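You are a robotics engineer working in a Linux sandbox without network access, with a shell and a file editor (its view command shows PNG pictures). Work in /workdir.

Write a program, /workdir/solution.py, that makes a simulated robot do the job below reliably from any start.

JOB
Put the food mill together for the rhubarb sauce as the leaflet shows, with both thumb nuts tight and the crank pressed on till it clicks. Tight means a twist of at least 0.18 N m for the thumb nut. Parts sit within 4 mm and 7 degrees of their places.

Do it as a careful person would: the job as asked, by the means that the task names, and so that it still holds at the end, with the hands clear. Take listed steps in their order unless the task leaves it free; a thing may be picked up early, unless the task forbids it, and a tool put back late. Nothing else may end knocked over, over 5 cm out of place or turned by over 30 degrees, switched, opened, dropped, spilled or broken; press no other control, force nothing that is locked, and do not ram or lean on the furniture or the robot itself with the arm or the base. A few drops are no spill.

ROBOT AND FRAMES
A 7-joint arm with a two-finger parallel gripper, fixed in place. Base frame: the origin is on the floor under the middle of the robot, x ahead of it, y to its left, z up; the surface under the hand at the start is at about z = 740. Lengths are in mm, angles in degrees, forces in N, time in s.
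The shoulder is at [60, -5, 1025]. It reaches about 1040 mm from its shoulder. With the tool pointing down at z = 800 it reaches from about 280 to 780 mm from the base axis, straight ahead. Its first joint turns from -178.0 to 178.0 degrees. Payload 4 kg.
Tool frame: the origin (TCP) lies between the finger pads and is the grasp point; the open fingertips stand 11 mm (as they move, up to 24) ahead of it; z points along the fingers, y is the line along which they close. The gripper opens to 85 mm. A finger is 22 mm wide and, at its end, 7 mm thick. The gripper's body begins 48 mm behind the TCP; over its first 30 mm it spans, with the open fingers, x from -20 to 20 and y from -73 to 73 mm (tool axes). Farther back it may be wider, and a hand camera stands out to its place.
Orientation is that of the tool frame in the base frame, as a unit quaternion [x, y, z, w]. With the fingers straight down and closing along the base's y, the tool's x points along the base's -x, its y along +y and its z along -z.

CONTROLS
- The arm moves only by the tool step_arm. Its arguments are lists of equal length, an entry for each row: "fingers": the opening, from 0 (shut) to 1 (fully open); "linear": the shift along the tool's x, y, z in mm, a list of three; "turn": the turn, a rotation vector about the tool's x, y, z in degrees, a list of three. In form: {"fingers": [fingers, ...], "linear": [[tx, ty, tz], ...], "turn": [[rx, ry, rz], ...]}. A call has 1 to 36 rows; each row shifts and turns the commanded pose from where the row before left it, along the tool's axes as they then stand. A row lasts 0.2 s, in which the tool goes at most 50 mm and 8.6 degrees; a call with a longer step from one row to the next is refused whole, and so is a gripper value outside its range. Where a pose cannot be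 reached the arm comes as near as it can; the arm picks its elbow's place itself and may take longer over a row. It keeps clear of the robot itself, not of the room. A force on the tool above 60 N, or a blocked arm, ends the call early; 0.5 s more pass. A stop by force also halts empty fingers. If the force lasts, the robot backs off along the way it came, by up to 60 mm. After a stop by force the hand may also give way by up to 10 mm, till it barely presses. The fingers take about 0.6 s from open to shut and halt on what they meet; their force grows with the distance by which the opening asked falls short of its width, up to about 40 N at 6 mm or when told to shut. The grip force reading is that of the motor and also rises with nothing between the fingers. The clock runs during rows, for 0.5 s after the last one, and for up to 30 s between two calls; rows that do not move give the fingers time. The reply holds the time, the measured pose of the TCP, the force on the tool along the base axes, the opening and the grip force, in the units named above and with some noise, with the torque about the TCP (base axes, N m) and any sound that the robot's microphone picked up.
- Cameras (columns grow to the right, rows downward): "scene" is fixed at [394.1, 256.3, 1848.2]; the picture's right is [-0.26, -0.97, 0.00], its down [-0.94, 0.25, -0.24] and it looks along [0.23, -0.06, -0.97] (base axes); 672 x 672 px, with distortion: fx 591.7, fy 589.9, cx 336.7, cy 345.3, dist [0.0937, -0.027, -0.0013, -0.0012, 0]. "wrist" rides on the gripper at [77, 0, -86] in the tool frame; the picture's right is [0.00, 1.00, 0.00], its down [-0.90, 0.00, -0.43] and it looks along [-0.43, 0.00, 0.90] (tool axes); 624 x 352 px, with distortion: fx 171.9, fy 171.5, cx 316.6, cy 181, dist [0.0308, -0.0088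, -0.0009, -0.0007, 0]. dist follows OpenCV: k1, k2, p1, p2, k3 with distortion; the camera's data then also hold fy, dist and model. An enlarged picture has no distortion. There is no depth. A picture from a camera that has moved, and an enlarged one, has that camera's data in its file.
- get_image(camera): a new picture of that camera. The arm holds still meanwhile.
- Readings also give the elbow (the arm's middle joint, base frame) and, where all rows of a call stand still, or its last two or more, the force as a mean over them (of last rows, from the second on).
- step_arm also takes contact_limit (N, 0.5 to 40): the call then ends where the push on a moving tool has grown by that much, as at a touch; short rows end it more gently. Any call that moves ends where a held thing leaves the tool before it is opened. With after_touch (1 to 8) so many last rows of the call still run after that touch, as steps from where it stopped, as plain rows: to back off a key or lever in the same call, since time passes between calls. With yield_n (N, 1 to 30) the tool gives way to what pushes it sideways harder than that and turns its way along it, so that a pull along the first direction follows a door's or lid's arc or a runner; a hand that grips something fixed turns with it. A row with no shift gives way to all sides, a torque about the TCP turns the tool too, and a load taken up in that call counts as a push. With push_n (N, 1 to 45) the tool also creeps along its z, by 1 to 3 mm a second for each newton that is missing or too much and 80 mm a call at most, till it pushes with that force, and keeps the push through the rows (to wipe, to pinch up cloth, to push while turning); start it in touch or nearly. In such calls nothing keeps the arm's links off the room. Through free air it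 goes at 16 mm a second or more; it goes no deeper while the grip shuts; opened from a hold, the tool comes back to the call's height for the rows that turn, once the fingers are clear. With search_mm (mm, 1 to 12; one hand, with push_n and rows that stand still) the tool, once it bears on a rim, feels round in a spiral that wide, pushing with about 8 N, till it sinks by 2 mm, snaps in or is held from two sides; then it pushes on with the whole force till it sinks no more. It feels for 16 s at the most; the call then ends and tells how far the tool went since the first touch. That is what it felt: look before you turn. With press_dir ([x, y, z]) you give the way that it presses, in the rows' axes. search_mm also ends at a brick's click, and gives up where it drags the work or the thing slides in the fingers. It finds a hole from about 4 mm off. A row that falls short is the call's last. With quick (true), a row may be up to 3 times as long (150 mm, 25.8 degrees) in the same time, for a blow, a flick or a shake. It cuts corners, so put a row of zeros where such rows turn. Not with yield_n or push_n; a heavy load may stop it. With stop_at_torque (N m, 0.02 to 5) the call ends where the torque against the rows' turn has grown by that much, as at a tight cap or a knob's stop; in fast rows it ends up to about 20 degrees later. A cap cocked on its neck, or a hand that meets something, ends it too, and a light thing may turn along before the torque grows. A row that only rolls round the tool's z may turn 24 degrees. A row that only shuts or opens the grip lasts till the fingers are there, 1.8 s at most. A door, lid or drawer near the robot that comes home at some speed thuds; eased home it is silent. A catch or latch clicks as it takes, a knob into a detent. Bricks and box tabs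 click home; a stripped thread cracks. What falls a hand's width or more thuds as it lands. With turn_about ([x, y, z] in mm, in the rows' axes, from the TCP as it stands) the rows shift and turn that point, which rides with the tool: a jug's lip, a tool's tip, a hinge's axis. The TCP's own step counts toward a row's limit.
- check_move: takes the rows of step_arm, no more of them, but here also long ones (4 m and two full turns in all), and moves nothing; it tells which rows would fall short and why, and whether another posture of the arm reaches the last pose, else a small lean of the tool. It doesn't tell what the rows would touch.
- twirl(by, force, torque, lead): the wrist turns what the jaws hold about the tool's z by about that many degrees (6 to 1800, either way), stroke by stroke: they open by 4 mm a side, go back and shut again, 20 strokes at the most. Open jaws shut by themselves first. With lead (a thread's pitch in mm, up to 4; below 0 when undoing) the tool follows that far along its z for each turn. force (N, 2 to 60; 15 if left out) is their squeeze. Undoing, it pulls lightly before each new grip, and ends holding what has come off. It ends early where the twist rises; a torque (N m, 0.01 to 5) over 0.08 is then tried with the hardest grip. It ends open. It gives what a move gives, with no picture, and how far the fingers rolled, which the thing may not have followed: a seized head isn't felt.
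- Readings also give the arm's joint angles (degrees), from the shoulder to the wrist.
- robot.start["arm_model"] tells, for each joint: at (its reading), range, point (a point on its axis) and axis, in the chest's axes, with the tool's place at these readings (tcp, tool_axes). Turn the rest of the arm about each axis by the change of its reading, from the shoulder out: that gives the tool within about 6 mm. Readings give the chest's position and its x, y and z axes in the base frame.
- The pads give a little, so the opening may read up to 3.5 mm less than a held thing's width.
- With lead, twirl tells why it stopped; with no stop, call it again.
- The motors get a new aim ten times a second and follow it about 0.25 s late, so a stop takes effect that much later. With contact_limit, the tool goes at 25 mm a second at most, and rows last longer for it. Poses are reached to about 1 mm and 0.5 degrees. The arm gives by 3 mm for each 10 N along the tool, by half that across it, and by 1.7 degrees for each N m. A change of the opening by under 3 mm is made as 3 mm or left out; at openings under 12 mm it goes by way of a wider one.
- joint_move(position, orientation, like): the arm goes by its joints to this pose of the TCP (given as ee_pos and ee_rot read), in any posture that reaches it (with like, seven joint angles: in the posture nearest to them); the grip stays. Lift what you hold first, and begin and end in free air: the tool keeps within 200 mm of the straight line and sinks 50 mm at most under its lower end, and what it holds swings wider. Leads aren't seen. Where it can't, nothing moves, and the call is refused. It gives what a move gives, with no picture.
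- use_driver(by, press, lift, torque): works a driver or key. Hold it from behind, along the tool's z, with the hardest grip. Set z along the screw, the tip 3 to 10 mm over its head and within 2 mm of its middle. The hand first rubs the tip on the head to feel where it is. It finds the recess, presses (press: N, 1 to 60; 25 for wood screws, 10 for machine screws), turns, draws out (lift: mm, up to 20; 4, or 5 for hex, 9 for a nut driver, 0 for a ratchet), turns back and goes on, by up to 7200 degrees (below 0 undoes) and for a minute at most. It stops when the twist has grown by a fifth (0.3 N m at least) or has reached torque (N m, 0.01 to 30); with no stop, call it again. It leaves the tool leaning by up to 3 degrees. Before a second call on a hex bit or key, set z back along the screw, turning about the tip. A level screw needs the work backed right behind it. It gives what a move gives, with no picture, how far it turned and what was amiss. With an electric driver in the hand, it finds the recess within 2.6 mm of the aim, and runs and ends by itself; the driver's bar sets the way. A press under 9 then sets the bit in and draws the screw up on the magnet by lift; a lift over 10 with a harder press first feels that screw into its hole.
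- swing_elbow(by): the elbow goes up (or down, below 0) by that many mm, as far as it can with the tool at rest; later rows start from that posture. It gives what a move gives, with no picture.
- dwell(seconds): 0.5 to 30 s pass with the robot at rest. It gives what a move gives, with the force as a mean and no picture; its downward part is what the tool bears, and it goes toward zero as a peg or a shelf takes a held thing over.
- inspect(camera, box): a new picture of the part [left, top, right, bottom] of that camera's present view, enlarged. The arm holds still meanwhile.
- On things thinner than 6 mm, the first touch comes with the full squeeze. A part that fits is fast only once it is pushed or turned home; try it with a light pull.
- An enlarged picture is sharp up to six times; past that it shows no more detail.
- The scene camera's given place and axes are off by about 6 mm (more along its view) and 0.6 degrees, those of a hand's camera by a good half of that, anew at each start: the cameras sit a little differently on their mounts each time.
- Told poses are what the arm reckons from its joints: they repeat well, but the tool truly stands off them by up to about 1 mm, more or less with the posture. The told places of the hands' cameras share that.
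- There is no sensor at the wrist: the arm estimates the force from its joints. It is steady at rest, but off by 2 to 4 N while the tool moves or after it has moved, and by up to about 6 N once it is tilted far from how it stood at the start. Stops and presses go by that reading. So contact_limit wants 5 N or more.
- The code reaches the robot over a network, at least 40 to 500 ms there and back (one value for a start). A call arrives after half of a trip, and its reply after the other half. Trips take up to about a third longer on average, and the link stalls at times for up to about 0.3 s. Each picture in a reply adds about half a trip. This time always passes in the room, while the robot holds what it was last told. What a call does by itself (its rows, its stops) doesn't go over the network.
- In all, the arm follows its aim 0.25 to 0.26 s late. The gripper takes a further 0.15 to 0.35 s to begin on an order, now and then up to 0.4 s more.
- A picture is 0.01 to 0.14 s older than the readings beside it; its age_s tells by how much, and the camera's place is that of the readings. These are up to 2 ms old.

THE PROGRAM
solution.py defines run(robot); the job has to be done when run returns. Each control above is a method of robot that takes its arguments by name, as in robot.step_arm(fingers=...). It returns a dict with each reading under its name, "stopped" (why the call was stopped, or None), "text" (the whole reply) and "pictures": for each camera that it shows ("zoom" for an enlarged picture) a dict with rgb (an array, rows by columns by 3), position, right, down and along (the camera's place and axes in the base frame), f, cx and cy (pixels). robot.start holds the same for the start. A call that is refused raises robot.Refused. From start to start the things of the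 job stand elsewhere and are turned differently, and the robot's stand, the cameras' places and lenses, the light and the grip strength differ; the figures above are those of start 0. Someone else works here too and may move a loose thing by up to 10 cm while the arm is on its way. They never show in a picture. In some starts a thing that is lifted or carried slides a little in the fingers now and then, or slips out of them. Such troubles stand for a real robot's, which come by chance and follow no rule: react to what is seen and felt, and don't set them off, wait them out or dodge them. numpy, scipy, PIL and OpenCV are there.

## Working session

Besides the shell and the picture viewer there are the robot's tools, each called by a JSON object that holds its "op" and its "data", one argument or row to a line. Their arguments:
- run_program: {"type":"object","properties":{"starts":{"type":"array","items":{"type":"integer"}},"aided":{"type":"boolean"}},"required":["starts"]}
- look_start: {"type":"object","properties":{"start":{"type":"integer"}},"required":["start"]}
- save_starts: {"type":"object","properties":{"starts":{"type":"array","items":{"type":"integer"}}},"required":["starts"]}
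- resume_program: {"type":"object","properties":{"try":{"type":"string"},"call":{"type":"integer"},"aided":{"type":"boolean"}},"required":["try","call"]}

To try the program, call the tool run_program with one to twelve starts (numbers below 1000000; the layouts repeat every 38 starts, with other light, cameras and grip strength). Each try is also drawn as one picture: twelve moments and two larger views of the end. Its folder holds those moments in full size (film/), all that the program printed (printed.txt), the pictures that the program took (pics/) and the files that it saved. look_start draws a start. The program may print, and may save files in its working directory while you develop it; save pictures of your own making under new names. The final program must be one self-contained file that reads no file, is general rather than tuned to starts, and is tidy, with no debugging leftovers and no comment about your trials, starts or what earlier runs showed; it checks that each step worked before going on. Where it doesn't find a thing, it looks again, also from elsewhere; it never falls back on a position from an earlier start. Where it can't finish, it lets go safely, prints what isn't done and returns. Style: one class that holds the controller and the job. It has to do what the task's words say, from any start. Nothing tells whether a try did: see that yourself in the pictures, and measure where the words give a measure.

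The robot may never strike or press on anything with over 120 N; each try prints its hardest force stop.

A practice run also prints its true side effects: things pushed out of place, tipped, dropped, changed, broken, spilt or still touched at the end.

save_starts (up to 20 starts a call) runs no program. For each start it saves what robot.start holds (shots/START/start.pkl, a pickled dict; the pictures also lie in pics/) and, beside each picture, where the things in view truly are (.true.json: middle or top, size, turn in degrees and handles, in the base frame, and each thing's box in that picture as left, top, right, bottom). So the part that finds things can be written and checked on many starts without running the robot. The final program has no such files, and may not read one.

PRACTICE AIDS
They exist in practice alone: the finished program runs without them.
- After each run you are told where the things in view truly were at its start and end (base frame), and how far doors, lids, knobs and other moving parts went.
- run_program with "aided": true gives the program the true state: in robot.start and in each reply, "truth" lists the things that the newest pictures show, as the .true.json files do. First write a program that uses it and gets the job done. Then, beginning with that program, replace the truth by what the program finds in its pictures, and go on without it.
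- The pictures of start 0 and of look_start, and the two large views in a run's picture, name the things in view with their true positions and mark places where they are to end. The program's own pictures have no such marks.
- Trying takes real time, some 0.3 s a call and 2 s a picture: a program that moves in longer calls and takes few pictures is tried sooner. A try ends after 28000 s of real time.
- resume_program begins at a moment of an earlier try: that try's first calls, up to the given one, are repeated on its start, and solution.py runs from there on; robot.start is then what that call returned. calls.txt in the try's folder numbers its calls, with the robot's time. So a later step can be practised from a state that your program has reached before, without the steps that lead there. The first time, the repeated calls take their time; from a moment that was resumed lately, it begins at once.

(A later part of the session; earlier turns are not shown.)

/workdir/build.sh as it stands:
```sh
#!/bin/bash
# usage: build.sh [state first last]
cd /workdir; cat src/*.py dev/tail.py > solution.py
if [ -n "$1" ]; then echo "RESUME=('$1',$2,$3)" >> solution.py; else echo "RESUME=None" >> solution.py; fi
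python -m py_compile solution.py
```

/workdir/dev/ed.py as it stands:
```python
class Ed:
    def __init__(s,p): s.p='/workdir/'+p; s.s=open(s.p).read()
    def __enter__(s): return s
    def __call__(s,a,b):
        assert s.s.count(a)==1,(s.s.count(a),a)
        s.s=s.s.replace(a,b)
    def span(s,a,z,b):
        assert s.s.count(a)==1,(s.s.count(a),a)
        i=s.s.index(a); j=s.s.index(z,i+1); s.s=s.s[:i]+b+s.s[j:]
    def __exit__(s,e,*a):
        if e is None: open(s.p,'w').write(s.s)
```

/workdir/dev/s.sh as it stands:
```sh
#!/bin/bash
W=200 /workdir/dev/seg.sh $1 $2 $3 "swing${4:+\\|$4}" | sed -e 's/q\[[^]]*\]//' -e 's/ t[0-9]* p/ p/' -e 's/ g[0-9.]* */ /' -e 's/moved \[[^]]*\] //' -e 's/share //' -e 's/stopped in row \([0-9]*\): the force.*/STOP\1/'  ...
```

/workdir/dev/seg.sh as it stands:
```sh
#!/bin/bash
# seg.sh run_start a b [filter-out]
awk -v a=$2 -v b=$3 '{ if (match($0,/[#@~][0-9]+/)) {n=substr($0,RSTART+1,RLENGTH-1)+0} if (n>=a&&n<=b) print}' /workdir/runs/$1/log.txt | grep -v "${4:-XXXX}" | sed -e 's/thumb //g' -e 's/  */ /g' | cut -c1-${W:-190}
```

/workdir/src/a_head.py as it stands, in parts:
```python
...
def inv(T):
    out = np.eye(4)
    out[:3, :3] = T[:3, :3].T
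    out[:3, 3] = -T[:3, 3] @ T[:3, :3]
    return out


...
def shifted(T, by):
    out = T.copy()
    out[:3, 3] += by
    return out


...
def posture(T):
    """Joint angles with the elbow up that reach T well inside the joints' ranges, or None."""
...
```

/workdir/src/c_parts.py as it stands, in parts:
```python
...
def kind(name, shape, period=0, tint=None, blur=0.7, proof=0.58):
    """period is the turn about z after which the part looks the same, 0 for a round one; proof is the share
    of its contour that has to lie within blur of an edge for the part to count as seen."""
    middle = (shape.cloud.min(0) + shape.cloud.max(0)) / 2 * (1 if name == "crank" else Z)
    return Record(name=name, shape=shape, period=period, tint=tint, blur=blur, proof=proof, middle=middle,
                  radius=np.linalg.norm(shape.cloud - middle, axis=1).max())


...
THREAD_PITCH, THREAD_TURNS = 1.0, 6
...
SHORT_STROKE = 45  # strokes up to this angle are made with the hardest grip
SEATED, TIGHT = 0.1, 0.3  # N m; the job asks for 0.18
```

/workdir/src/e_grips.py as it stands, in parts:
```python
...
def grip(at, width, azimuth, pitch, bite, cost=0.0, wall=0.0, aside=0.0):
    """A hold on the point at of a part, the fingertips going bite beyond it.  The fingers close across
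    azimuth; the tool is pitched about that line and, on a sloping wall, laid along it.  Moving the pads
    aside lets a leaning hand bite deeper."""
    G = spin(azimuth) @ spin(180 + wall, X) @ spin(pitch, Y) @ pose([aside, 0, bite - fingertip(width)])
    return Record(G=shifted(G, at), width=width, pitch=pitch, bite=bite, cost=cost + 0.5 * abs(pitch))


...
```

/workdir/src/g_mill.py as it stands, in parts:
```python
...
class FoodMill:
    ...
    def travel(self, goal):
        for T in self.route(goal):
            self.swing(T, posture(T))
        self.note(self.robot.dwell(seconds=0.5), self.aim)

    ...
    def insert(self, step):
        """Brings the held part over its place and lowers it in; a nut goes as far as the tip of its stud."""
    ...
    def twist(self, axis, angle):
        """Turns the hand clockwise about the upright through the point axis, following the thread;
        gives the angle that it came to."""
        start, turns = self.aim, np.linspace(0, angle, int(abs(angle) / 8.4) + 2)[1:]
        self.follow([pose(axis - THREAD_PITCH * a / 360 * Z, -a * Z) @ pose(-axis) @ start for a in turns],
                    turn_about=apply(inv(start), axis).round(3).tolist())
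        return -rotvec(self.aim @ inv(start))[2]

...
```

```bash
cd /workdir && python3 - <<'E'
import sys; sys.path.insert(0,'/workdir/dev')
from ed import Ed
with Ed('src/g_mill.py') as e:
    e("""        for _ in range(THREAD_TURNS * 360 // sweep + 30):
""","""        for count in range(THREAD_TURNS * 360 // sweep + 30):
""")
    e("min(25 + 4 * hard, SHORT_STROKE) if taken > SEATED else np.clip(abs(left), 30, sweep)","np.clip(0 if taken > SEATED else left, SHORT_STROKE - 10 * count % 27, sweep)")
    e('''        """Runs the nut down to the level in long strokes, then goes on in short ones till it takes the full twist.
        As that reading is coarse, two more strokes follow, and further ones if they leave the legs leaning."""
''','''        """Runs the nut down to the level in long strokes, then goes on in short ones till it takes the full twist;
        their length varies, as the twist shows only where the pads bear on the nut's corners.  The reading is
        coarse, so two more strokes follow, and further ones if they leave the legs leaning."""
''')
E
sed -n '/def tighten/,/def press/p' src/g_mill.py; sed -n '/def set_down/,/def pick/p' src/g_mill.py
```

```text
    def tighten(self, nut, level):
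        """Runs the nut down to the level in long strokes, then goes on in short ones till it takes the full twist;
        their length varies, as the twist shows only where the pads bear on the nut's corners.  The reading is
        coarse, so two more strokes follow, and further ones if they leave the legs leaning."""
        nut.T = pose([*nut.T[:2, 3], level])
        start, sweep = self.plan_strokes(nut)
        self.set_fingers(37)
        self.travel(shifted(start, 30 * Z))
        self.reach_for(NUT, start)
        taken, hard = 0, 0
        for count in range(THREAD_TURNS * 360 // sweep + 30):
            left = THREAD_TURNS * 360 - nut.turned
            angle = np.clip(0 if taken > SEATED else left, SHORT_STROKE - 10 * count % 27, sweep)
            taken = self.stroke(nut, start, angle)
            hard += taken > SEATED and left < sweep
            if taken > TIGHT - 0.01 * np.clip(hard - 3, 0, 6) and angle <= SHORT_STROKE:
                break
        else:
            raise RuntimeError("the thumb nut does not come tight")
        for extra in range(5):
            self.stroke(nut, start, SHORT_STROKE - 5)
            if extra and self.check_mill():
                break
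        self.rise()

    def press(self, crank):
    def set_down(self):
        """Leaves the held part on a board; by feel alone if it cannot be seen how it sits in the fingers."""
        part = self.held
        for goals in self.rests(part):
            index = self.best_goal(goals, part.grip.G, part.grip.width, 40, self.obstacles())[1]
            if index is not None:
                self.travel(shifted(goals[index], min(25 + part.kind.radius, 70) * Z) @ inv(self.in_hand))
                for height, speed in ((5, 25), (-0.6, 6)) if self.see_hold() else ((0, 10),):
                    if self.glide(shifted(goals[index], height * Z) @ inv(self.in_hand), speed, contact_limit=7):
                        break
                return self.let_go()
        raise RuntimeError(f"no way to set the {part.kind.name} down")

    def pick(self, step):
```

```bash
cd /workdir && python3 - <<'E'
import sys; sys.path.insert(0,'/workdir/dev')
from ed import Ed
with Ed('src/g_mill.py') as e:
    e("""                self.travel(shifted(goals[index], min(25 + part.kind.radius, 70) * Z) @ inv(self.in_hand))
""","""                hovers = [shifted(goals[index], height * Z) @ G for G in (inv(self.in_hand), part.grip.G)
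                          for height in (min(25 + part.kind.radius, 70), 40)]
                self.travel(min(hovers, key=lambda T: posture(T) is None))
""")
E
./build.sh; rm -rf runs/019* runs/02[1-4]* runs/03[0-1]*; df -h /workdir | tail -1
```

```text
/dev/vda        252G   13G   69G  16% /
```

{"op": "run_program", "data": {
  "starts": [100,117,118,120,121,122,123,124,125,126,127,128],
  "aided": true
}}

```text
start 100: the program ran to its end; ended at 1540 s after 882 calls; force stops 0; side effects: none; picture: runs/033_start100/film.png
truly, at the start (base frame, mm): mill stand middle [545.0, 200.0, 755.0], turned 112.0 degrees; mill leg middle [509.0, 365.0, 790.0], turned 89.0 degrees; mill leg middle [559.0, 364.0, 790.0], turned 89.0 degrees; mill leg middle [609.0, 363.0, 790.0], turned 89.0 degrees; sauce bowl middle [513.0, 564.0, 771.0], turned 2.0 degrees; mill pan middle [692.0, 604.0, 783.0], turned -77.0 degrees; sieve disc middle [643.0, -60.0, 759.0], turned 15.0 degrees; mill paddle middle [482.0, -16.0, 793.0], turned 179.0 degrees; mill spring middle [567.0, -18.0, 759.0], turned 167.0 degrees; mill bridge middle [728.0, -92.0, 759.0], turned -92.0 degrees; thumb nut middle [629.0, -177.0, 756.0], turned 97.0 degrees; thumb nut middle [560.0, -176.0, 756.0], turned 88.0 degrees; mill crank middle [542.0, -240.0, 756.0], turned 173.0 degrees; mill pan board middle [621.0, 463.0, 751.0], turned -91.0 degrees
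truly, at the end (base frame, mm): mill stand middle [545.0, 200.0, 755.0], turned 112.0 degrees; mill leg middle [555.0, 270.0, 794.0], turned -5.0 degrees; mill leg middle [480.0, 174.0, 794.0], turned 10.0 degrees; mill leg middle [600.0, 157.0, 794.0], turned -18.0 degrees; sauce bowl middle [546.0, 200.0, 775.0], turned -169.0 degrees; mill pan middle [546.0, 209.0, 861.0], turned -8.0 degrees; sieve disc middle [544.0, 201.0, 840.0], turned 100.0 degrees; mill paddle middle [545.0, 201.0, 877.0], turned 1.0 degrees; mill spring middle [546.0, 200.0, 871.0], turned -100.0 degrees; mill bridge middle [546.0, 201.0, 886.0], turned 172.0 degrees; thumb nut middle [618.0, 190.0, 897.0], turned 155.0 degrees; thumb nut middle [472.0, 211.0, 897.0], turned 124.0 degrees; mill crank middle [567.0, 198.0, 928.0], turned -9.0 degrees
453 Setback: the thumb nut is no longer where it was
882 The food mill is put together.

start 117: the program ran to its end; ended at 1685 s after 991 calls; force stops 0; side effects: none; picture: runs/033_start117/film.png
truly, at the start (base frame, mm): mill stand middle [630.0, 151.0, 755.0], turned 3.0 degrees; mill leg middle [454.0, 320.0, 790.0], turned 87.0 degrees; mill leg middle [504.0, 317.0, 790.0], turned 87.0 degrees; mill leg middle [554.0, 314.0, 790.0], turned 87.0 degrees; sauce bowl middle [464.0, 485.0, 771.0], turned -16.0 degrees; mill pan middle [666.0, 495.0, 784.0], turned 133.0 degrees; sieve disc middle [580.0, -50.0, 759.0], turned 90.0 degrees; mill paddle middle [415.0, -33.0, 793.0], turned -7.0 degrees; mill spring middle [635.0, -241.0, 759.0], turned -173.0 degrees; mill bridge middle [670.0, -120.0, 759.0], turned -90.0 degrees; thumb nut middle [620.0, -150.0, 756.0], turned 131.0 degrees; thumb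 nut middle [386.0, -112.0, 749.0], turned 176.0 degrees; mill crank middle [501.0, -145.0, 760.0], turned -51.0 degrees; mill parts board middle [550.0, -120.0, 750.0], turned -90.0 degrees
truly, at the end (base frame, mm): mill stand middle [630.0, 151.0, 755.0], turned 3.0 degrees; mill leg middle [626.0, 222.0, 794.0], turned 175.0 degrees; mill leg middle [571.0, 113.0, 794.0], turned -180.0 degrees; sauce bowl middle [631.0, 151.0, 775.0], turned -134.0 degrees; mill pan middle [629.0, 160.0, 861.0], turned 3.0 degrees; sieve disc middle [629.0, 152.0, 840.0], turned -177.0 degrees; mill paddle middle [630.0, 152.0, 878.0], turned -179.0 degrees; mill spring middle [630.0, 152.0, 871.0], turned -81.0 degrees; mill bridge middle [630.0, 152.0, 886.0], turned -177.0 degrees; thumb nut middle [704.0, 155.0, 897.0], turned -143.0 degrees; thumb nut middle [556.0, 148.0, 897.0], turned 174.0 degrees; mill crank middle [652.0, 152.0, 928.0], turned 1.0 degrees
175 Setback: stopped in row 4: the held thing left the tool; the commanded pose is now the mea
728 Setback: the thumb nut slid in the fingers on its way
991 The food mill is put together.

start 118: the program ran to its end; ended at 1494 s after 882 calls; force stops 0; side effects: none; picture: runs/033_start118/film.png
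truly, at the start (base frame, mm): mill stand middle [443.0, 270.0, 755.0], turned -2.0 degrees; mill leg middle [392.0, 428.0, 790.0], turned 88.0 degrees; mill leg middle [442.0, 426.0, 790.0], turned 88.0 degrees; mill leg middle [492.0, 425.0, 790.0], turned 88.0 degrees; sauce bowl middle [413.0, 601.0, 771.0], turned 83.0 degrees; mill pan middle [617.0, 620.0, 784.0], turned -145.0 degrees; sieve disc middle [513.0, 96.0, 759.0], turned 129.0 degrees; mill paddle middle [374.0, 77.0, 793.0], turned 125.0 degrees; mill spring middle [630.0, 114.0, 759.0], turned -115.0 degrees; mill bridge middle [622.0, -18.0, 759.0], turned -88.0 degrees; thumb nut middle [509.0, -151.0, 756.0], turned 54.0 degrees; thumb nut middle [490.0, -52.0, 756.0], turned 59.0 degrees; mill crank middle [339.0, -56.0, 756.0], turned 62.0 degrees; mill parts board middle [502.0, -22.0, 750.0], turned -88.0 degrees
truly, at the end (base frame, mm): mill stand middle [443.0, 270.0, 755.0], turned -2.0 degrees; mill leg middle [382.0, 236.0, 795.0], turned 20.0 degrees; mill leg middle [445.0, 340.0, 794.0], turned 14.0 degrees; sauce bowl middle [443.0, 270.0, 775.0], turned 27.0 degrees; mill pan middle [451.0, 266.0, 861.0], turned -121.0 degrees; sieve disc middle [444.0, 269.0, 840.0], turned 98.0 degrees; mill paddle middle [445.0, 270.0, 878.0], turned 56.0 degrees; mill spring middle [445.0, 269.0, 871.0], turned -150.0 degrees; mill bridge middle [444.0, 271.0, 886.0], turned -121.0 degrees; thumb nut middle [405.0, 207.0, 897.0], turned 47.0 degrees; thumb nut middle [483.0, 333.0, 897.0], turned -43.0 degrees; mill crank middle [457.0, 289.0, 928.0], turned 57.0 degrees
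456 Setback: the held thing left the tool; the commanded pose is now the measured one
882 The food mill is put together.

start 120: the program ran to its end; ended at 1720 s after 974 calls; force stops 0; side effects: none; picture: runs/033_start120/film.png
truly, at the start (base frame, mm): mill stand middle [583.0, 104.0, 755.0], turned -97.0 degrees; mill leg middle [481.0, 275.0, 790.0], turned 94.0 degrees; mill leg middle [531.0, 279.0, 790.0], turned 94.0 degrees; mill leg middle [581.0, 283.0, 790.0], turned 94.0 degrees; sauce bowl middle [436.0, 408.0, 771.0], turned 41.0 degrees; mill pan middle [678.0, 378.0, 784.0], turned 100.0 degrees; sieve disc middle [594.0, -60.0, 759.0], turned 163.0 degrees; mill paddle middle [543.0, -268.0, 793.0], turned 95.0 degrees; mill spring middle [464.0, -109.0, 759.0], turned 62.0 degrees; mill bridge middle [720.0, -170.0, 759.0], turned -90.0 degrees; thumb nut middle [458.0, -292.0, 755.0], turned 66.0 degrees; thumb nut middle [620.0, -318.0, 748.0], turned -65.0 degrees; mill crank middle [604.0, -186.0, 760.0], turned -148.0 degrees; mill pan board middle [583.0, 383.0, 751.0], turned -86.0 degrees; mill parts board middle [600.0, -170.0, 750.0], turned -90.0 degrees; food mill leaflet middle [945.0, 175.0, 873.0], turned -91.0 degrees
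truly, at the end (base frame, mm): mill stand middle [583.0, 104.0, 755.0], turned -97.0 degrees; mill leg middle [555.0, 168.0, 794.0], turned -128.0 degrees; mill leg middle [541.0, 48.0, 794.0], turned -162.0 degrees; sauce bowl middle [584.0, 104.0, 775.0], turned -23.0 degrees; mill pan middle [578.0, 97.0, 861.0], turned 143.0 degrees; sieve disc middle [582.0, 104.0, 840.0], turned 63.0 degrees; mill paddle middle [583.0, 104.0, 877.0], turned 139.0 degrees; mill spring middle [582.0, 104.0, 871.0], turned -41.0 degrees; mill bridge middle [583.0, 104.0, 886.0], turned 143.0 degrees; thumb nut middle [524.0, 148.0, 897.0], turned 21.0 degrees; thumb nut middle [642.0, 59.0, 897.0], turned -175.0 degrees; mill crank middle [600.0, 91.0, 928.0], turned -37.0 degrees
657 Setback: the thumb nut did not go in
688 Setback: the thumb nut is no longer where it was
974 The food mill is put together.

start 121: the program ran to its end; ended at 1902 s after 1483 calls; force stops 0; side effects: none; picture: runs/033_start121/film.png
truly, at the start (base frame, mm): mill stand middle [526.0, 146.0, 755.0], turned 29.0 degrees; mill leg middle [489.0, 330.0, 790.0], turned 87.0 degrees; mill leg middle [539.0, 327.0, 790.0], turned 87.0 degrees; mill leg middle [589.0, 324.0, 790.0], turned 87.0 degrees; sauce bowl middle [506.0, 497.0, 771.0], turned -112.0 degrees; mill pan middle [695.0, 492.0, 784.0], turned 120.0 degrees; sieve disc middle [526.0, -245.0, 759.0], turned 32.0 degrees; mill paddle middle [483.0, -32.0, 794.0], turned -95.0 degrees; mill spring middle [551.0, -161.0, 759.0], turned 85.0 degrees; mill bridge middle [720.0, -120.0, 759.0], turned -90.0 degrees; thumb nut middle [448.0, -116.0, 755.0], turned -17.0 degrees; thumb nut middle [631.0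, -164.0, 756.0], turned 87.0 degrees; mill crank middle [743.0, 18.0, 755.0], turned 136.0 degrees; mill parts board middle [600.0, -120.0, 750.0], turned -90.0 degrees
truly, at the end (base frame, mm): mill stand middle [526.0, 146.0, 755.0], turned 29.0 degrees; mill leg middle [495.0, 207.0, 795.0], turned -153.0 degrees; mill leg middle [491.0, 83.0, 795.0], turned -155.0 degrees; sauce bowl middle [528.0, 146.0, 775.0], turned 100.0 degrees; mill pan middle [525.0, 130.0, 864.0], turned 150.0 degrees; sieve disc middle [528.0, 138.0, 845.0], turned -60.0 degrees; mill paddle middle [531.0, 135.0, 881.0], turned 155.0 degrees; mill bridge middle [531.0, 134.0, 890.0], turned 151.0 degrees; thumb nut middle [467.0, 170.0, 908.0], turned -49.0 degrees; thumb nut middle [722.0, 115.0, 747.0], turned -132.0 degrees; mill crank middle [743.0, 18.0, 755.0], turned 136.0 degrees
497 Setback: the thumb nut slid in the fingers on its way
800 Setback: the mill is not to be seen on its stand
885 Setback: the mill is not to be seen on its stand
970 Setback: the mill is not to be seen on its stand
1055 Setback: the mill is not to be seen on its stand
1140 Setback: the mill is not to be seen on its stand
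1225 Setback: the mill is not to be seen on its stand
1310 Setback: the mill is not to be seen on its stand
1395 Setback: the mill is not to be seen on its stand
1480 Setback: the mill is not to be seen on its stand
1483 Not done: thumb nut, crank

start 122: the program ran to its end; ended at 1664 s after 936 calls; force stops 0; side effects: none; picture: runs/033_start122/film.png
truly, at the start (base frame, mm): mill stand middle [713.0, 97.0, 755.0], turned -163.0 degrees; mill leg middle [534.0, 274.0, 790.0], turned 89.0 degrees; mill leg middle [584.0, 273.0, 790.0], turned 89.0 degrees; mill leg middle [634.0, 272.0, 790.0], turned 89.0 degrees; sauce bowl middle [539.0, 362.0, 771.0], turned 67.0 degrees; mill pan middle [754.0, 448.0, 784.0], turned 155.0 degrees; sieve disc middle [680.0, -100.0, 759.0], turned 90.0 degrees; mill paddle middle [542.0, -81.0, 793.0], turned -171.0 degrees; mill spring middle [713.0, -183.0, 759.0], turned -80.0 degrees; mill bridge middle [770.0, -170.0, 759.0], turned -90.0 degrees; thumb nut middle [722.0, -301.0, 756.0], turned 88.0 degrees; thumb nut middle [650.0, -314.0, 749.0], turned 35.0 degrees; mill crank middle [632.0, -194.0, 760.0], turned 38.0 degrees; mill pan board middle [646.0, 372.0, 751.0], turned -91.0 degrees
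truly, at the end (base frame, mm): mill stand middle [714.0, 97.0, 755.0], turned -163.0 degrees; mill leg middle [645.0, 113.0, 794.0], turned 1.0 degrees; mill leg middle [734.0, 31.0, 794.0], turned 9.0 degrees; mill leg middle [761.0, 149.0, 794.0], turned -174.0 degrees; sauce bowl middle [714.0, 97.0, 775.0], turned -66.0 degrees; mill pan middle [705.0, 99.0, 861.0], turned 77.0 degrees; sieve disc middle [713.0, 96.0, 840.0], turned -20.0 degrees; mill paddle middle [713.0, 97.0, 878.0], turned -99.0 degrees; mill spring middle [714.0, 97.0, 871.0], turned 105.0 degrees; mill bridge middle [713.0, 97.0, 886.0], turned 77.0 degrees; thumb nut middle [730.0, 170.0, 897.0], turned 76.0 degrees; thumb nut middle [696.0, 25.0, 897.0], turned 152.0 degrees; mill crank middle [719.0, 120.0, 927.0], turned 77.0 degrees
486 Setback: the thumb nut did not go in
936 The food mill is put together.

start 123: the program ran to its end; ended at 1906 s after 1009 calls; force stops 0; side effects: none; picture: runs/033_start123/film.png
truly, at the start (base frame, mm): mill stand middle [516.0, 94.0, 755.0], turned 83.0 degrees; mill leg middle [408.0, 306.0, 790.0], turned 96.0 degrees; mill leg middle [458.0, 311.0, 790.0], turned 96.0 degrees; mill leg middle [508.0, 316.0, 790.0], turned 96.0 degrees; sauce bowl middle [377.0, 490.0, 771.0], turned 79.0 degrees; mill pan middle [597.0, 441.0, 784.0], turned -167.0 degrees; sieve disc middle [533.0, -195.0, 759.0], turned 104.0 degrees; mill paddle middle [363.0, -89.0, 793.0], turned 94.0 degrees; mill spring middle [340.0, -295.0, 749.0], turned -89.0 degrees; mill bridge middle [636.0, -189.0, 759.0], turned -89.0 degrees; thumb nut middle [353.0, -211.0, 751.0], turned -33.0 degrees; thumb nut middle [419.0,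 -230.0, 756.0], turned 155.0 degrees; mill crank middle [568.0, -302.0, 759.0], turned 139.0 degrees; mill parts board middle [516.0, -191.0, 750.0], turned -89.0 degrees; food mill leaflet middle [842.0, 94.0, 873.0], turned -81.0 degrees
truly, at the end (base frame, mm): mill stand middle [516.0, 94.0, 755.0], turned 82.0 degrees; mill leg middle [559.0, 150.0, 794.0], turned 13.0 degrees; mill leg middle [447.0, 103.0, 795.0], turned 16.0 degrees; sauce bowl middle [516.0, 94.0, 775.0], turned -7.0 degrees; mill pan middle [520.0, 86.0, 861.0], turned -158.0 degrees; sieve disc middle [516.0, 94.0, 840.0], turned 32.0 degrees; mill paddle middle [517.0, 94.0, 878.0], turned 11.0 degrees; mill spring middle [516.0, 94.0, 871.0], turned -136.0 degrees; mill bridge middle [517.0, 93.0, 886.0], turned -158.0 degrees; thumb nut middle [585.0, 122.0, 897.0], turned 107.0 degrees; thumb nut middle [448.0, 66.0, 897.0], turned 65.0 degrees; mill crank middle [539.0, 104.0, 927.0], turned 23.0 degrees
540 Setback: the thumb nut did not go in
598 Setback: the thumb nut did not go in
1009 The food mill is put together.

start 124: the program ran to its end; ended at 1627 s after 914 calls; force stops 0; side effects: none; picture: runs/033_start124/film.png
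truly, at the start (base frame, mm): mill stand middle [703.0, 201.0, 755.0], turned -75.0 degrees; mill leg middle [540.0, 406.0, 790.0], turned 89.0 degrees; mill leg middle [590.0, 405.0, 790.0], turned 89.0 degrees; mill leg middle [640.0, 404.0, 790.0], turned 89.0 degrees; sauce bowl middle [502.0, 553.0, 771.0], turned -60.0 degrees; mill pan middle [734.0, 525.0, 784.0], turned 78.0 degrees; sieve disc middle [640.0, -65.0, 759.0], turned 177.0 degrees; mill paddle middle [507.0, 4.0, 793.0], turned -156.0 degrees; mill spring middle [645.0, -187.0, 759.0], turned 94.0 degrees; mill bridge middle [775.0, -68.0, 759.0], turned -89.0 degrees; thumb nut middle [669.0, 49.0, 755.0], turned -52.0 degrees; thumb nut middle [581.0, -200.0, 756.0], turned -133.0 degrees; mill crank middle [593.0, 23.0, 760.0], turned -93.0 degrees; mill parts board middle [655.0, -72.0, 750.0], turned -89.0 degrees
truly, at the end (base frame, mm): mill stand middle [703.0, 201.0, 755.0], turned -75.0 degrees; mill leg middle [685.0, 133.0, 794.0], turned 12.0 degrees; mill leg middle [654.0, 250.0, 794.0], turned -141.0 degrees; sauce bowl middle [704.0, 200.0, 775.0], turned 162.0 degrees; mill pan middle [697.0, 206.0, 861.0], turned 45.0 degrees; sieve disc middle [703.0, 202.0, 840.0], turned 86.0 degrees; mill paddle middle [704.0, 203.0, 877.0], turned -139.0 degrees; mill spring middle [704.0, 203.0, 871.0], turned -32.0 degrees; mill bridge middle [704.0, 201.0, 886.0], turned 45.0 degrees; thumb nut middle [756.0, 253.0, 897.0], turned -99.0 degrees; thumb nut middle [651.0, 148.0, 897.0], turned -146.0 degrees; mill crank middle [719.0, 218.0, 928.0], turned 46.0 degrees
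373 Setback: the spring is no longer where it was
914 The food mill is put together.

start 125: the program ran to its end; ended at 1628 s after 908 calls; force stops 0; side effects: none; picture: runs/033_start125/film.png
truly, at the start (base frame, mm): mill stand middle [499.0, 194.0, 755.0], turned -89.0 degrees; mill leg middle [406.0, 407.0, 790.0], turned 95.0 degrees; mill leg middle [456.0, 412.0, 790.0], turned 95.0 degrees; mill leg middle [505.0, 417.0, 790.0], turned 95.0 degrees; sauce bowl middle [364.0, 571.0, 771.0], turned -169.0 degrees; mill pan middle [567.0, 545.0, 784.0], turned 4.0 degrees; sieve disc middle [537.0, -186.0, 759.0], turned 29.0 degrees; mill paddle middle [360.0, 0.0, 793.0], turned 18.0 degrees; mill spring middle [455.0, -201.0, 759.0], turned 127.0 degrees; mill bridge middle [620.0, -70.0, 759.0], turned -90.0 degrees; thumb nut middle [516.0, 74.0, 749.0], turned 169.0 degrees; thumb nut middle [481.0, 5.0, 756.0], turned -177.0 degrees; mill crank middle [346.0, -168.0, 755.0], turned -32.0 degrees; mill pan board middle [506.0, 517.0, 751.0], turned -85.0 degrees
truly, at the end (base frame, mm): mill stand middle [499.0, 194.0, 755.0], turned -89.0 degrees; mill leg middle [465.0, 133.0, 794.0], turned -137.0 degrees; mill leg middle [463.0, 254.0, 794.0], turned -137.0 degrees; sauce bowl middle [500.0, 195.0, 775.0], turned -124.0 degrees; mill pan middle [494.0, 202.0, 861.0], turned 31.0 degrees; sieve disc middle [500.0, 195.0, 840.0], turned 147.0 degrees; mill paddle middle [499.0, 195.0, 877.0], turned 34.0 degrees; mill spring middle [500.0, 195.0, 871.0], turned -109.0 degrees; mill bridge middle [499.0, 195.0, 886.0], turned -149.0 degrees; thumb nut middle [435.0, 156.0, 897.0], turned -24.0 degrees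; thumb nut middle [562.0, 232.0, 897.0], turned -73.0 degrees; mill crank middle [480.0, 183.0, 928.0], turned -150.0 degrees
649 Setback: the thumb nut slid in the fingers as it was lifted
908 The food mill is put together.

start 126: the program ran to its end; ended at 1464 s after 860 calls; force stops 0; side effects: none; picture: runs/033_start126/film.png
truly, at the start (base frame, mm): mill stand middle [585.0, 207.0, 755.0], turned 12.0 degrees; mill leg middle [456.0, 391.0, 790.0], turned 92.0 degrees; mill leg middle [506.0, 392.0, 790.0], turned 92.0 degrees; mill leg middle [556.0, 394.0, 790.0], turned 92.0 degrees; sauce bowl middle [424.0, 555.0, 771.0], turned -55.0 degrees; mill pan middle [618.0, 583.0, 784.0], turned 24.0 degrees; sieve disc middle [596.0, 9.0, 759.0], turned 86.0 degrees; mill paddle middle [420.0, 73.0, 793.0], turned 173.0 degrees; mill spring middle [442.0, -132.0, 759.0], turned -87.0 degrees; mill bridge middle [680.0, -67.0, 759.0], turned -94.0 degrees; thumb nut middle [530.0, -71.0, 756.0], turned -149.0 degrees; thumb nut middle [381.0, -151.0, 748.0], turned 22.0 degrees; mill crank middle [592.0, -76.0, 760.0], turned 176.0 degrees; mill parts board middle [560.0, -58.0, 750.0], turned -94.0 degrees
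truly, at the end (base frame, mm): mill stand middle [585.0, 207.0, 755.0], turned 12.0 degrees; mill leg middle [534.0, 160.0, 794.0], turned -145.0 degrees; mill leg middle [570.0, 276.0, 794.0], turned -150.0 degrees; sauce bowl middle [586.0, 208.0, 775.0], turned -13.0 degrees; mill pan middle [583.0, 216.0, 861.0], turned 12.0 degrees; sieve disc middle [586.0, 208.0, 840.0], turned -169.0 degrees; mill paddle middle [586.0, 209.0, 878.0], turned 7.0 degrees; mill spring middle [587.0, 209.0, 871.0], turned 141.0 degrees; mill bridge middle [586.0, 208.0, 886.0], turned -168.0 degrees; thumb nut middle [513.0, 192.0, 897.0], turned -111.0 degrees; thumb nut middle [658.0, 223.0, 897.0], turned 68.0 degrees; mill crank middle [608.0, 214.0, 928.0], turned 13.0 degrees
860 The food mill is put together.

start 127: the program ran to its end; ended at 1723 s after 1087 calls; force stops 0; side effects: none; picture: runs/033_start127/film.png
truly, at the start (base frame, mm): mill stand middle [519.0, 140.0, 755.0], turned 10.0 degrees; mill leg middle [477.0, 317.0, 790.0], turned 87.0 degrees; mill leg middle [527.0, 315.0, 790.0], turned 87.0 degrees; mill leg middle [577.0, 313.0, 790.0], turned 87.0 degrees; sauce bowl middle [484.0, 431.0, 771.0], turned 4.0 degrees; mill pan middle [713.0, 495.0, 784.0], turned -39.0 degrees; sieve disc middle [620.0, -89.0, 759.0], turned 176.0 degrees; mill paddle middle [456.0, -29.0, 793.0], turned 155.0 degrees; mill spring middle [540.0, -154.0, 759.0], turned -29.0 degrees; mill bridge middle [722.0, -123.0, 759.0], turned -90.0 degrees; thumb nut middle [430.0, -119.0, 748.0], turned 90.0 degrees; thumb nut middle [497.0, -197.0, 755.0], turned 121.0 degrees; mill crank middle [578.0, -244.0, 759.0], turned -41.0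 degrees; mill pan board middle [591.0, 412.0, 751.0], turned -93.0 degrees
truly, at the end (base frame, mm): mill stand middle [519.0, 140.0, 755.0], turned 10.0 degrees; mill leg middle [465.0, 95.0, 794.0], turned 176.0 degrees; mill leg middle [506.0, 209.0, 794.0], turned -161.0 degrees; sauce bowl middle [520.0, 140.0, 775.0], turned -103.0 degrees; mill pan middle [512.0, 134.0, 861.0], turned 130.0 degrees; sieve disc middle [518.0, 141.0, 840.0], turned 88.0 degrees; mill paddle middle [518.0, 141.0, 877.0], turned -39.0 degrees; mill spring middle [517.0, 141.0, 871.0], turned -48.0 degrees; mill bridge middle [518.0, 140.0, 886.0], turned -49.0 degrees; thumb nut middle [566.0, 83.0, 897.0], turned 78.0 degrees; thumb nut middle [471.0, 196.0, 897.0], turned 77.0 degrees; mill crank middle [503.0, 157.0, 928.0], turned 134.0 degrees
378 Setback: the spring is no longer where it was
436 Setback: stopped in row 12: the held thing left the tool; the commanded pose is now the me
839 Setback: the thumb nut slid in the fingers on its way
1087 The food mill is put together.

start 128: the program ran to its end; ended at 1958 s after 1018 calls; force stops 0; side effects: none; picture: runs/033_start128/film.png
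truly, at the start (base frame, mm): mill stand middle [582.0, 256.0, 755.0], turned 175.0 degrees; mill leg middle [422.0, 412.0, 790.0], turned 93.0 degrees; mill leg middle [472.0, 415.0, 790.0], turned 93.0 degrees; mill leg middle [522.0, 418.0, 790.0], turned 93.0 degrees; sauce bowl middle [395.0, 534.0, 771.0], turned -150.0 degrees; mill pan middle [592.0, 562.0, 784.0], turned -87.0 degrees; sieve disc middle [564.0, 100.0, 759.0], turned 175.0 degrees; mill paddle middle [365.0, 4.0, 787.0], turned -41.0 degrees; mill spring middle [531.0, 26.0, 759.0], turned 47.0 degrees; mill bridge middle [670.0, -20.0, 759.0], turned -90.0 degrees; thumb nut middle [553.0, -151.0, 756.0], turned -148.0 degrees; thumb nut middle [459.0, -170.0, 748.0], turned 22.0 degrees; mill crank middle [621.0, -126.0, 760.0], turned 55.0 degrees; mill parts board middle [550.0, -20.0, 750.0], turned -90.0 degrees
truly, at the end (base frame, mm): mill stand middle [582.0, 256.0, 755.0], turned 175.0 degrees; mill leg middle [525.0, 296.0, 794.0], turned -106.0 degrees; mill leg middle [646.0, 285.0, 794.0], turned 22.0 degrees; mill leg middle [576.0, 186.0, 794.0], turned 13.0 degrees; sauce bowl middle [583.0, 256.0, 775.0], turned 41.0 degrees; mill pan middle [582.0, 247.0, 861.0], turned 175.0 degrees; sieve disc middle [582.0, 257.0, 840.0], turned 93.0 degrees; mill paddle middle [583.0, 256.0, 877.0], turned 1.0 degrees; mill spring middle [582.0, 257.0, 871.0], turned -68.0 degrees; mill bridge middle [583.0, 255.0, 886.0], turned 174.0 degrees; thumb nut middle [656.0, 249.0, 897.0], turned -90.0 degrees; thumb nut middle [509.0, 263.0, 897.0], turned -59.0 degrees; mill crank middle [605.0, 254.0, 928.0], turned -7.0 degrees
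484 Setback: the thumb nut slid in the fingers on its way
516 Setback: the held thing left the tool; the commanded pose is now the measured one
586 Setback: the thumb nut did not go in
1018 The food mill is put together.
```

```bash
cd /workdir && dev/s.sh 033_start121 530 730 "measure paddle\|set_fing\|twist\|reach_for\| pre " | cut -c1-150 | sed 's/\.0\b//g'
```

```text
@532 mill bridge 0.88 at [527.4 146.2 886.6] tilt 0 yaw -30.6 err [0.4 0.2 0.6] ttilt 0 tyaw 149
@533 hold nut 0.89 at [463.3 183.6 926. ] tilt 0.2 yaw -75.6 err [0.3 0.6 1. ] ttilt 0 tyaw -7
 ih [-0.09 0.03 0.15 -0.11 0.01 0.12] pitch 0 bite 6 lean 0
 #534 insert p[463.3,183.7,940.8] F[-0.7,-2.4,0] w23.6 
 #535 insert p[463.4,183.6,929.7] F[-1.1,-1.7,0.9] w23.6 cont=8
 #536 catch_stud p[464.2,183.6,928.9] F[-1.6,-0.9,0] w23.6 
 #537 catch_stud p[464.1,183.8,928.1] F[-0.1,-3.6,-0.8] w23.6 
 #538 catch_stud p[464.5,183.7,926.7] F[0.2,-1.8,2] w23.6 
 #539 catch_stud p[464,183.3,925.4] F[-1.2,-1.9,-1.5] w23.6 
 #540 catch_stud p[463.6,183.8,924.9] F[-1.4,-0.9,0.3] w23.6 
@541 astray pan 0.67 at [526.6 147.1 862.4] tilt 0 yaw 149.6 err [0. 1.3 1.4] ttilt 0 tyaw 149
 #542 catch_stud p[463.8,183.9,924.5] F[-0.3,-2,0.7] w23.6 
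@543 astray pan 0.67 at [526.9 146.9 862. ] tilt 0 yaw 149.6 err [-0.7 1.1 1. ] ttilt 0 tyaw 149
 #544 catch_stud p[463.5,183.7,924.5] F[-2,1.1,2.3] w23.6 
 #545 catch_stud p[463.1,184.2,924.3] F[-1.2,0,2.1] w23.6 
@546 astray pan 0.66 at [526.2 147.3 862.1] tilt 0 yaw 149.6 err [-0.4 0.6 1.1] ttilt 0 tyaw 149
 #550 rise p[463.2,183.5,955] F[0.7,-1.9,-0.7] w36.8 
@556 measure nut 0.89 at [462.5 184.8 903.2] tilt 1.9 yaw -75.9 err [-0.5 0.8 0.2] ttilt 0 tyaw -98
@564 stroke 120 total 210 took -0.01 lean 0 0.19 0.06 0.07 0.20
@568 stroke 120 total 330 took 0.04 lean 0 0.19 0.08 0.04 0.00
@572 stroke 120 total 450 took 0.01 lean 0 -0.01 0.10 0.09 0.03
@576 stroke 120 total 570 took 0.02 lean 0 0.01 0.18 0.16 -0.06
@580 stroke 120 total 690 took 0.07 lean 0 -0.07 0.08 0.01 0.10
@584 stroke 120 total 810 took 0.03 lean 0 0.12 0.05 0.02 0.09
@588 stroke 120 total 930 took 0.04 lean 0 0.10 0.04 0.00 0.05
@592 stroke 120 total 1050 took 0.02 lean 0 0.06 0.15 0.13 -0.03
@596 stroke 120 total 1170 took 0.01 lean 0 0.00 0.03 0.02 0.08
@600 stroke 120 total 1290 took 0.01 lean 0 0.05 -0.01 -0.02 0.13
@604 stroke 120 total 1410 took 0.04 lean 0 0.14 0.04 0.00 0.04
@608 stroke 120 total 1530 took 0.03 lean 0 0.03 0.04 0.01 -0.02
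@612 stroke 120 total 1650 took 0.01 lean 0 0.00 0.12 0.11 0.05
@616 stroke 120 total 1770 took 0.02 lean 0 0.05 0.09 0.07 -0.01
@620 stroke 120 total 1890 took 0.04 lean 0 0.01 0.03 -0.01 0.13
@624 stroke 120 total 2010 took 0.01 lean 0 0.09 0.17 0.16 -0.02
@628 stroke 120 total 2130 took -0.00 lean 0 -0.02 0.00 0.00 0.13
@633 stroke 37 total 2167 took 0.21 lean 0 [([526, 146, 886], 149), ([462, 184, 898], -10)] 0.10 0.23 0.02 0.12
@638 stroke 27 total 2194 took 0.29 lean 0 [([526, 146, 886], 149), ([463, 185, 898], -15)] 0.08 0.20 -0.09 0.04
@643 stroke 44 total 2238 took 0.35 lean 0 [([526, 146, 886], 149), ([463, 185, 897], -29)] 0.03 0.42 0.07 -0.09
@648 stroke 40 total 2278 took 0.18 lean 0 [([526, 146, 886], 149), ([463, 185, 897], -43)] -0.06 0.15 -0.03 0.07
@653 stroke 40 total 2318 took 0.41 lean 0 [([527, 146, 886], 149), ([463, 184, 897], -51)] 0.07 0.50 0.09 0.02
@654 mill bridge 0.91 at [527. 146.4 886.5] tilt 0 yaw -30.8 err [0. 0.4 0.5] ttilt 0 tyaw 149
 #655 rise p[462.1,185,950.8] F[-1.8,-1.3,1.5] w37.2 
@661 measure nut 0.89 at [463. 185. 897.6] tilt 0.4 yaw -0.2 err [0. 1. 0.6] ttilt 0 tyaw -51
== begin 10 nut call 661 rt 1392 cpu 70
@669 measure bridge 0.77 at [527.4 146.2 885.9] tilt 0 yaw -31 err [ 0.4 0.2 -0.1] ttilt 0 tyaw 149
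@676 measure nut 0.86 at [ 601.1 -121.2 756.1] tilt 1.5 yaw 0.9 err [0.1 0.8 0.1] ttilt 0 tyaw -158
 #683 rise p[601.4,-121.2,809] F[0,-0.6,-2.1] w23.6 
@684 hold nut 0.86 at [ 601.2 -121.2 788.2] tilt 0.1 yaw -88.6 err [0.2 0.8 1.2] ttilt 0 tyaw -158
 ih [-0.26 -0.01 0.5 0.01 -0.2 -0.25] pitch 0 bite 6 lean 0
@690 mill bridge 0.68 at [525.7 146.3 885.7] tilt 0 yaw -31 err [-1.3 0.3 -0.3] ttilt 0 tyaw 149
@691 hold nut 0.91 at [590.6 108.5 925.7] tilt 0.3 yaw -91 err [0.6 0.5 0.7] ttilt 0 tyaw -160
 ih [-0.26 -0.01 0.79 0.01 -0.19 -0.24] pitch 0 bite 6 lean 0
 #692 insert p[589.6,108.1,940.7] F[-0.7,-1.5,2.1] w23.6 
 #693 insert p[589.5,108.1,929.7] F[-1.7,-0.8,1.6] w23.6 cont=8
 #694 catch_stud p[590.3,108.3,929.1] F[0,-3.8,0.4] w23.6 
 #695 catch_stud p[590.6,108.4,928.6] F[-1.8,-1.3,1.1] w23.6 
 #696 catch_stud p[590.9,108.3,927.8] F[0.5,-2.2,-0.1] w23.6 
 #697 catch_stud p[591,108.5,927.9] F[-0.9,-1.3,3] w23.6 
 #698 catch_stud p[591.3,108.6,927.7] F[-1.4,-2.8,2.7] w23.6 
 #699 catch_stud p[591,107.8,927] F[-0.8,-1.2,4.9] w23.6 
 #700 catch_stud p[592.1,108,926.4] F[-0.7,-1.5,5.3] w23.6 
 #701 catch_stud p[591.8,108,926.1] F[-1.7,-3,7.4] w23.6 
 #702 catch_stud p[591.9,108.2,925.6] F[-2,-2.8,5.2] w23.6 
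 #703 catch_stud p[592.4,107.3,924.9] F[-0.6,-2.5,6.1] w23.6 
 ~704 truth new mill pan [526, 133, 864] 152 5
 ~704 truth new sieve disc [529, 142, 844] -58 5
 ~704 truth new mill paddle [532, 140, 881] 157 5
 ~704 truth new mill spring [531, 141, 874] -1 5
 ~704 truth new mill bridge [532, 138, 890] 153 5
 ~704 truth new nut [466, 172, 906] -47 5
@704 astray pan 0.55 at [526.8 144.3 861.1] tilt 0 yaw 149.6 err [-3.8 3.6 -2.9] ttilt 5 tyaw 152
 #705 catch_stud p[592.5,107.6,924.5] F[-0.1,-3.6,6.9] w23.6 
 #706 catch_stud p[591.9,108.1,924.6] F[-0.4,-2.8,6.2] w23.6 
@707 astray pan 0.60 at [527.2 144.9 863. ] tilt 0 yaw 151.2 err [-2.2 4. -1. ] ttilt 6 tyaw 153
 #711 rise p[590,108.1,952.4] F[-0.7,-1,-0.9] w36.8 
 ~714 truth new nut [722, 115, 747] -132 180
@717 measure nut 0.14 at [589.8 107.1 903.3] tilt 4.1 yaw -88.6 err [122.8 -62.9 -4.7] ttilt 6 tyaw -49
@717 measure nut 0.44 at [596.7 97.4 895.7] tilt 84.2 yaw 42.9 err [129.7 -72.6 -12.3] ttilt 6 tyaw -49
@725 measure bridge 0.53 at [530.5 135.8 885.9] tilt 0 yaw 149.9 err [-0.5 1.8 -4.1] ttilt 6 tyaw 151
```

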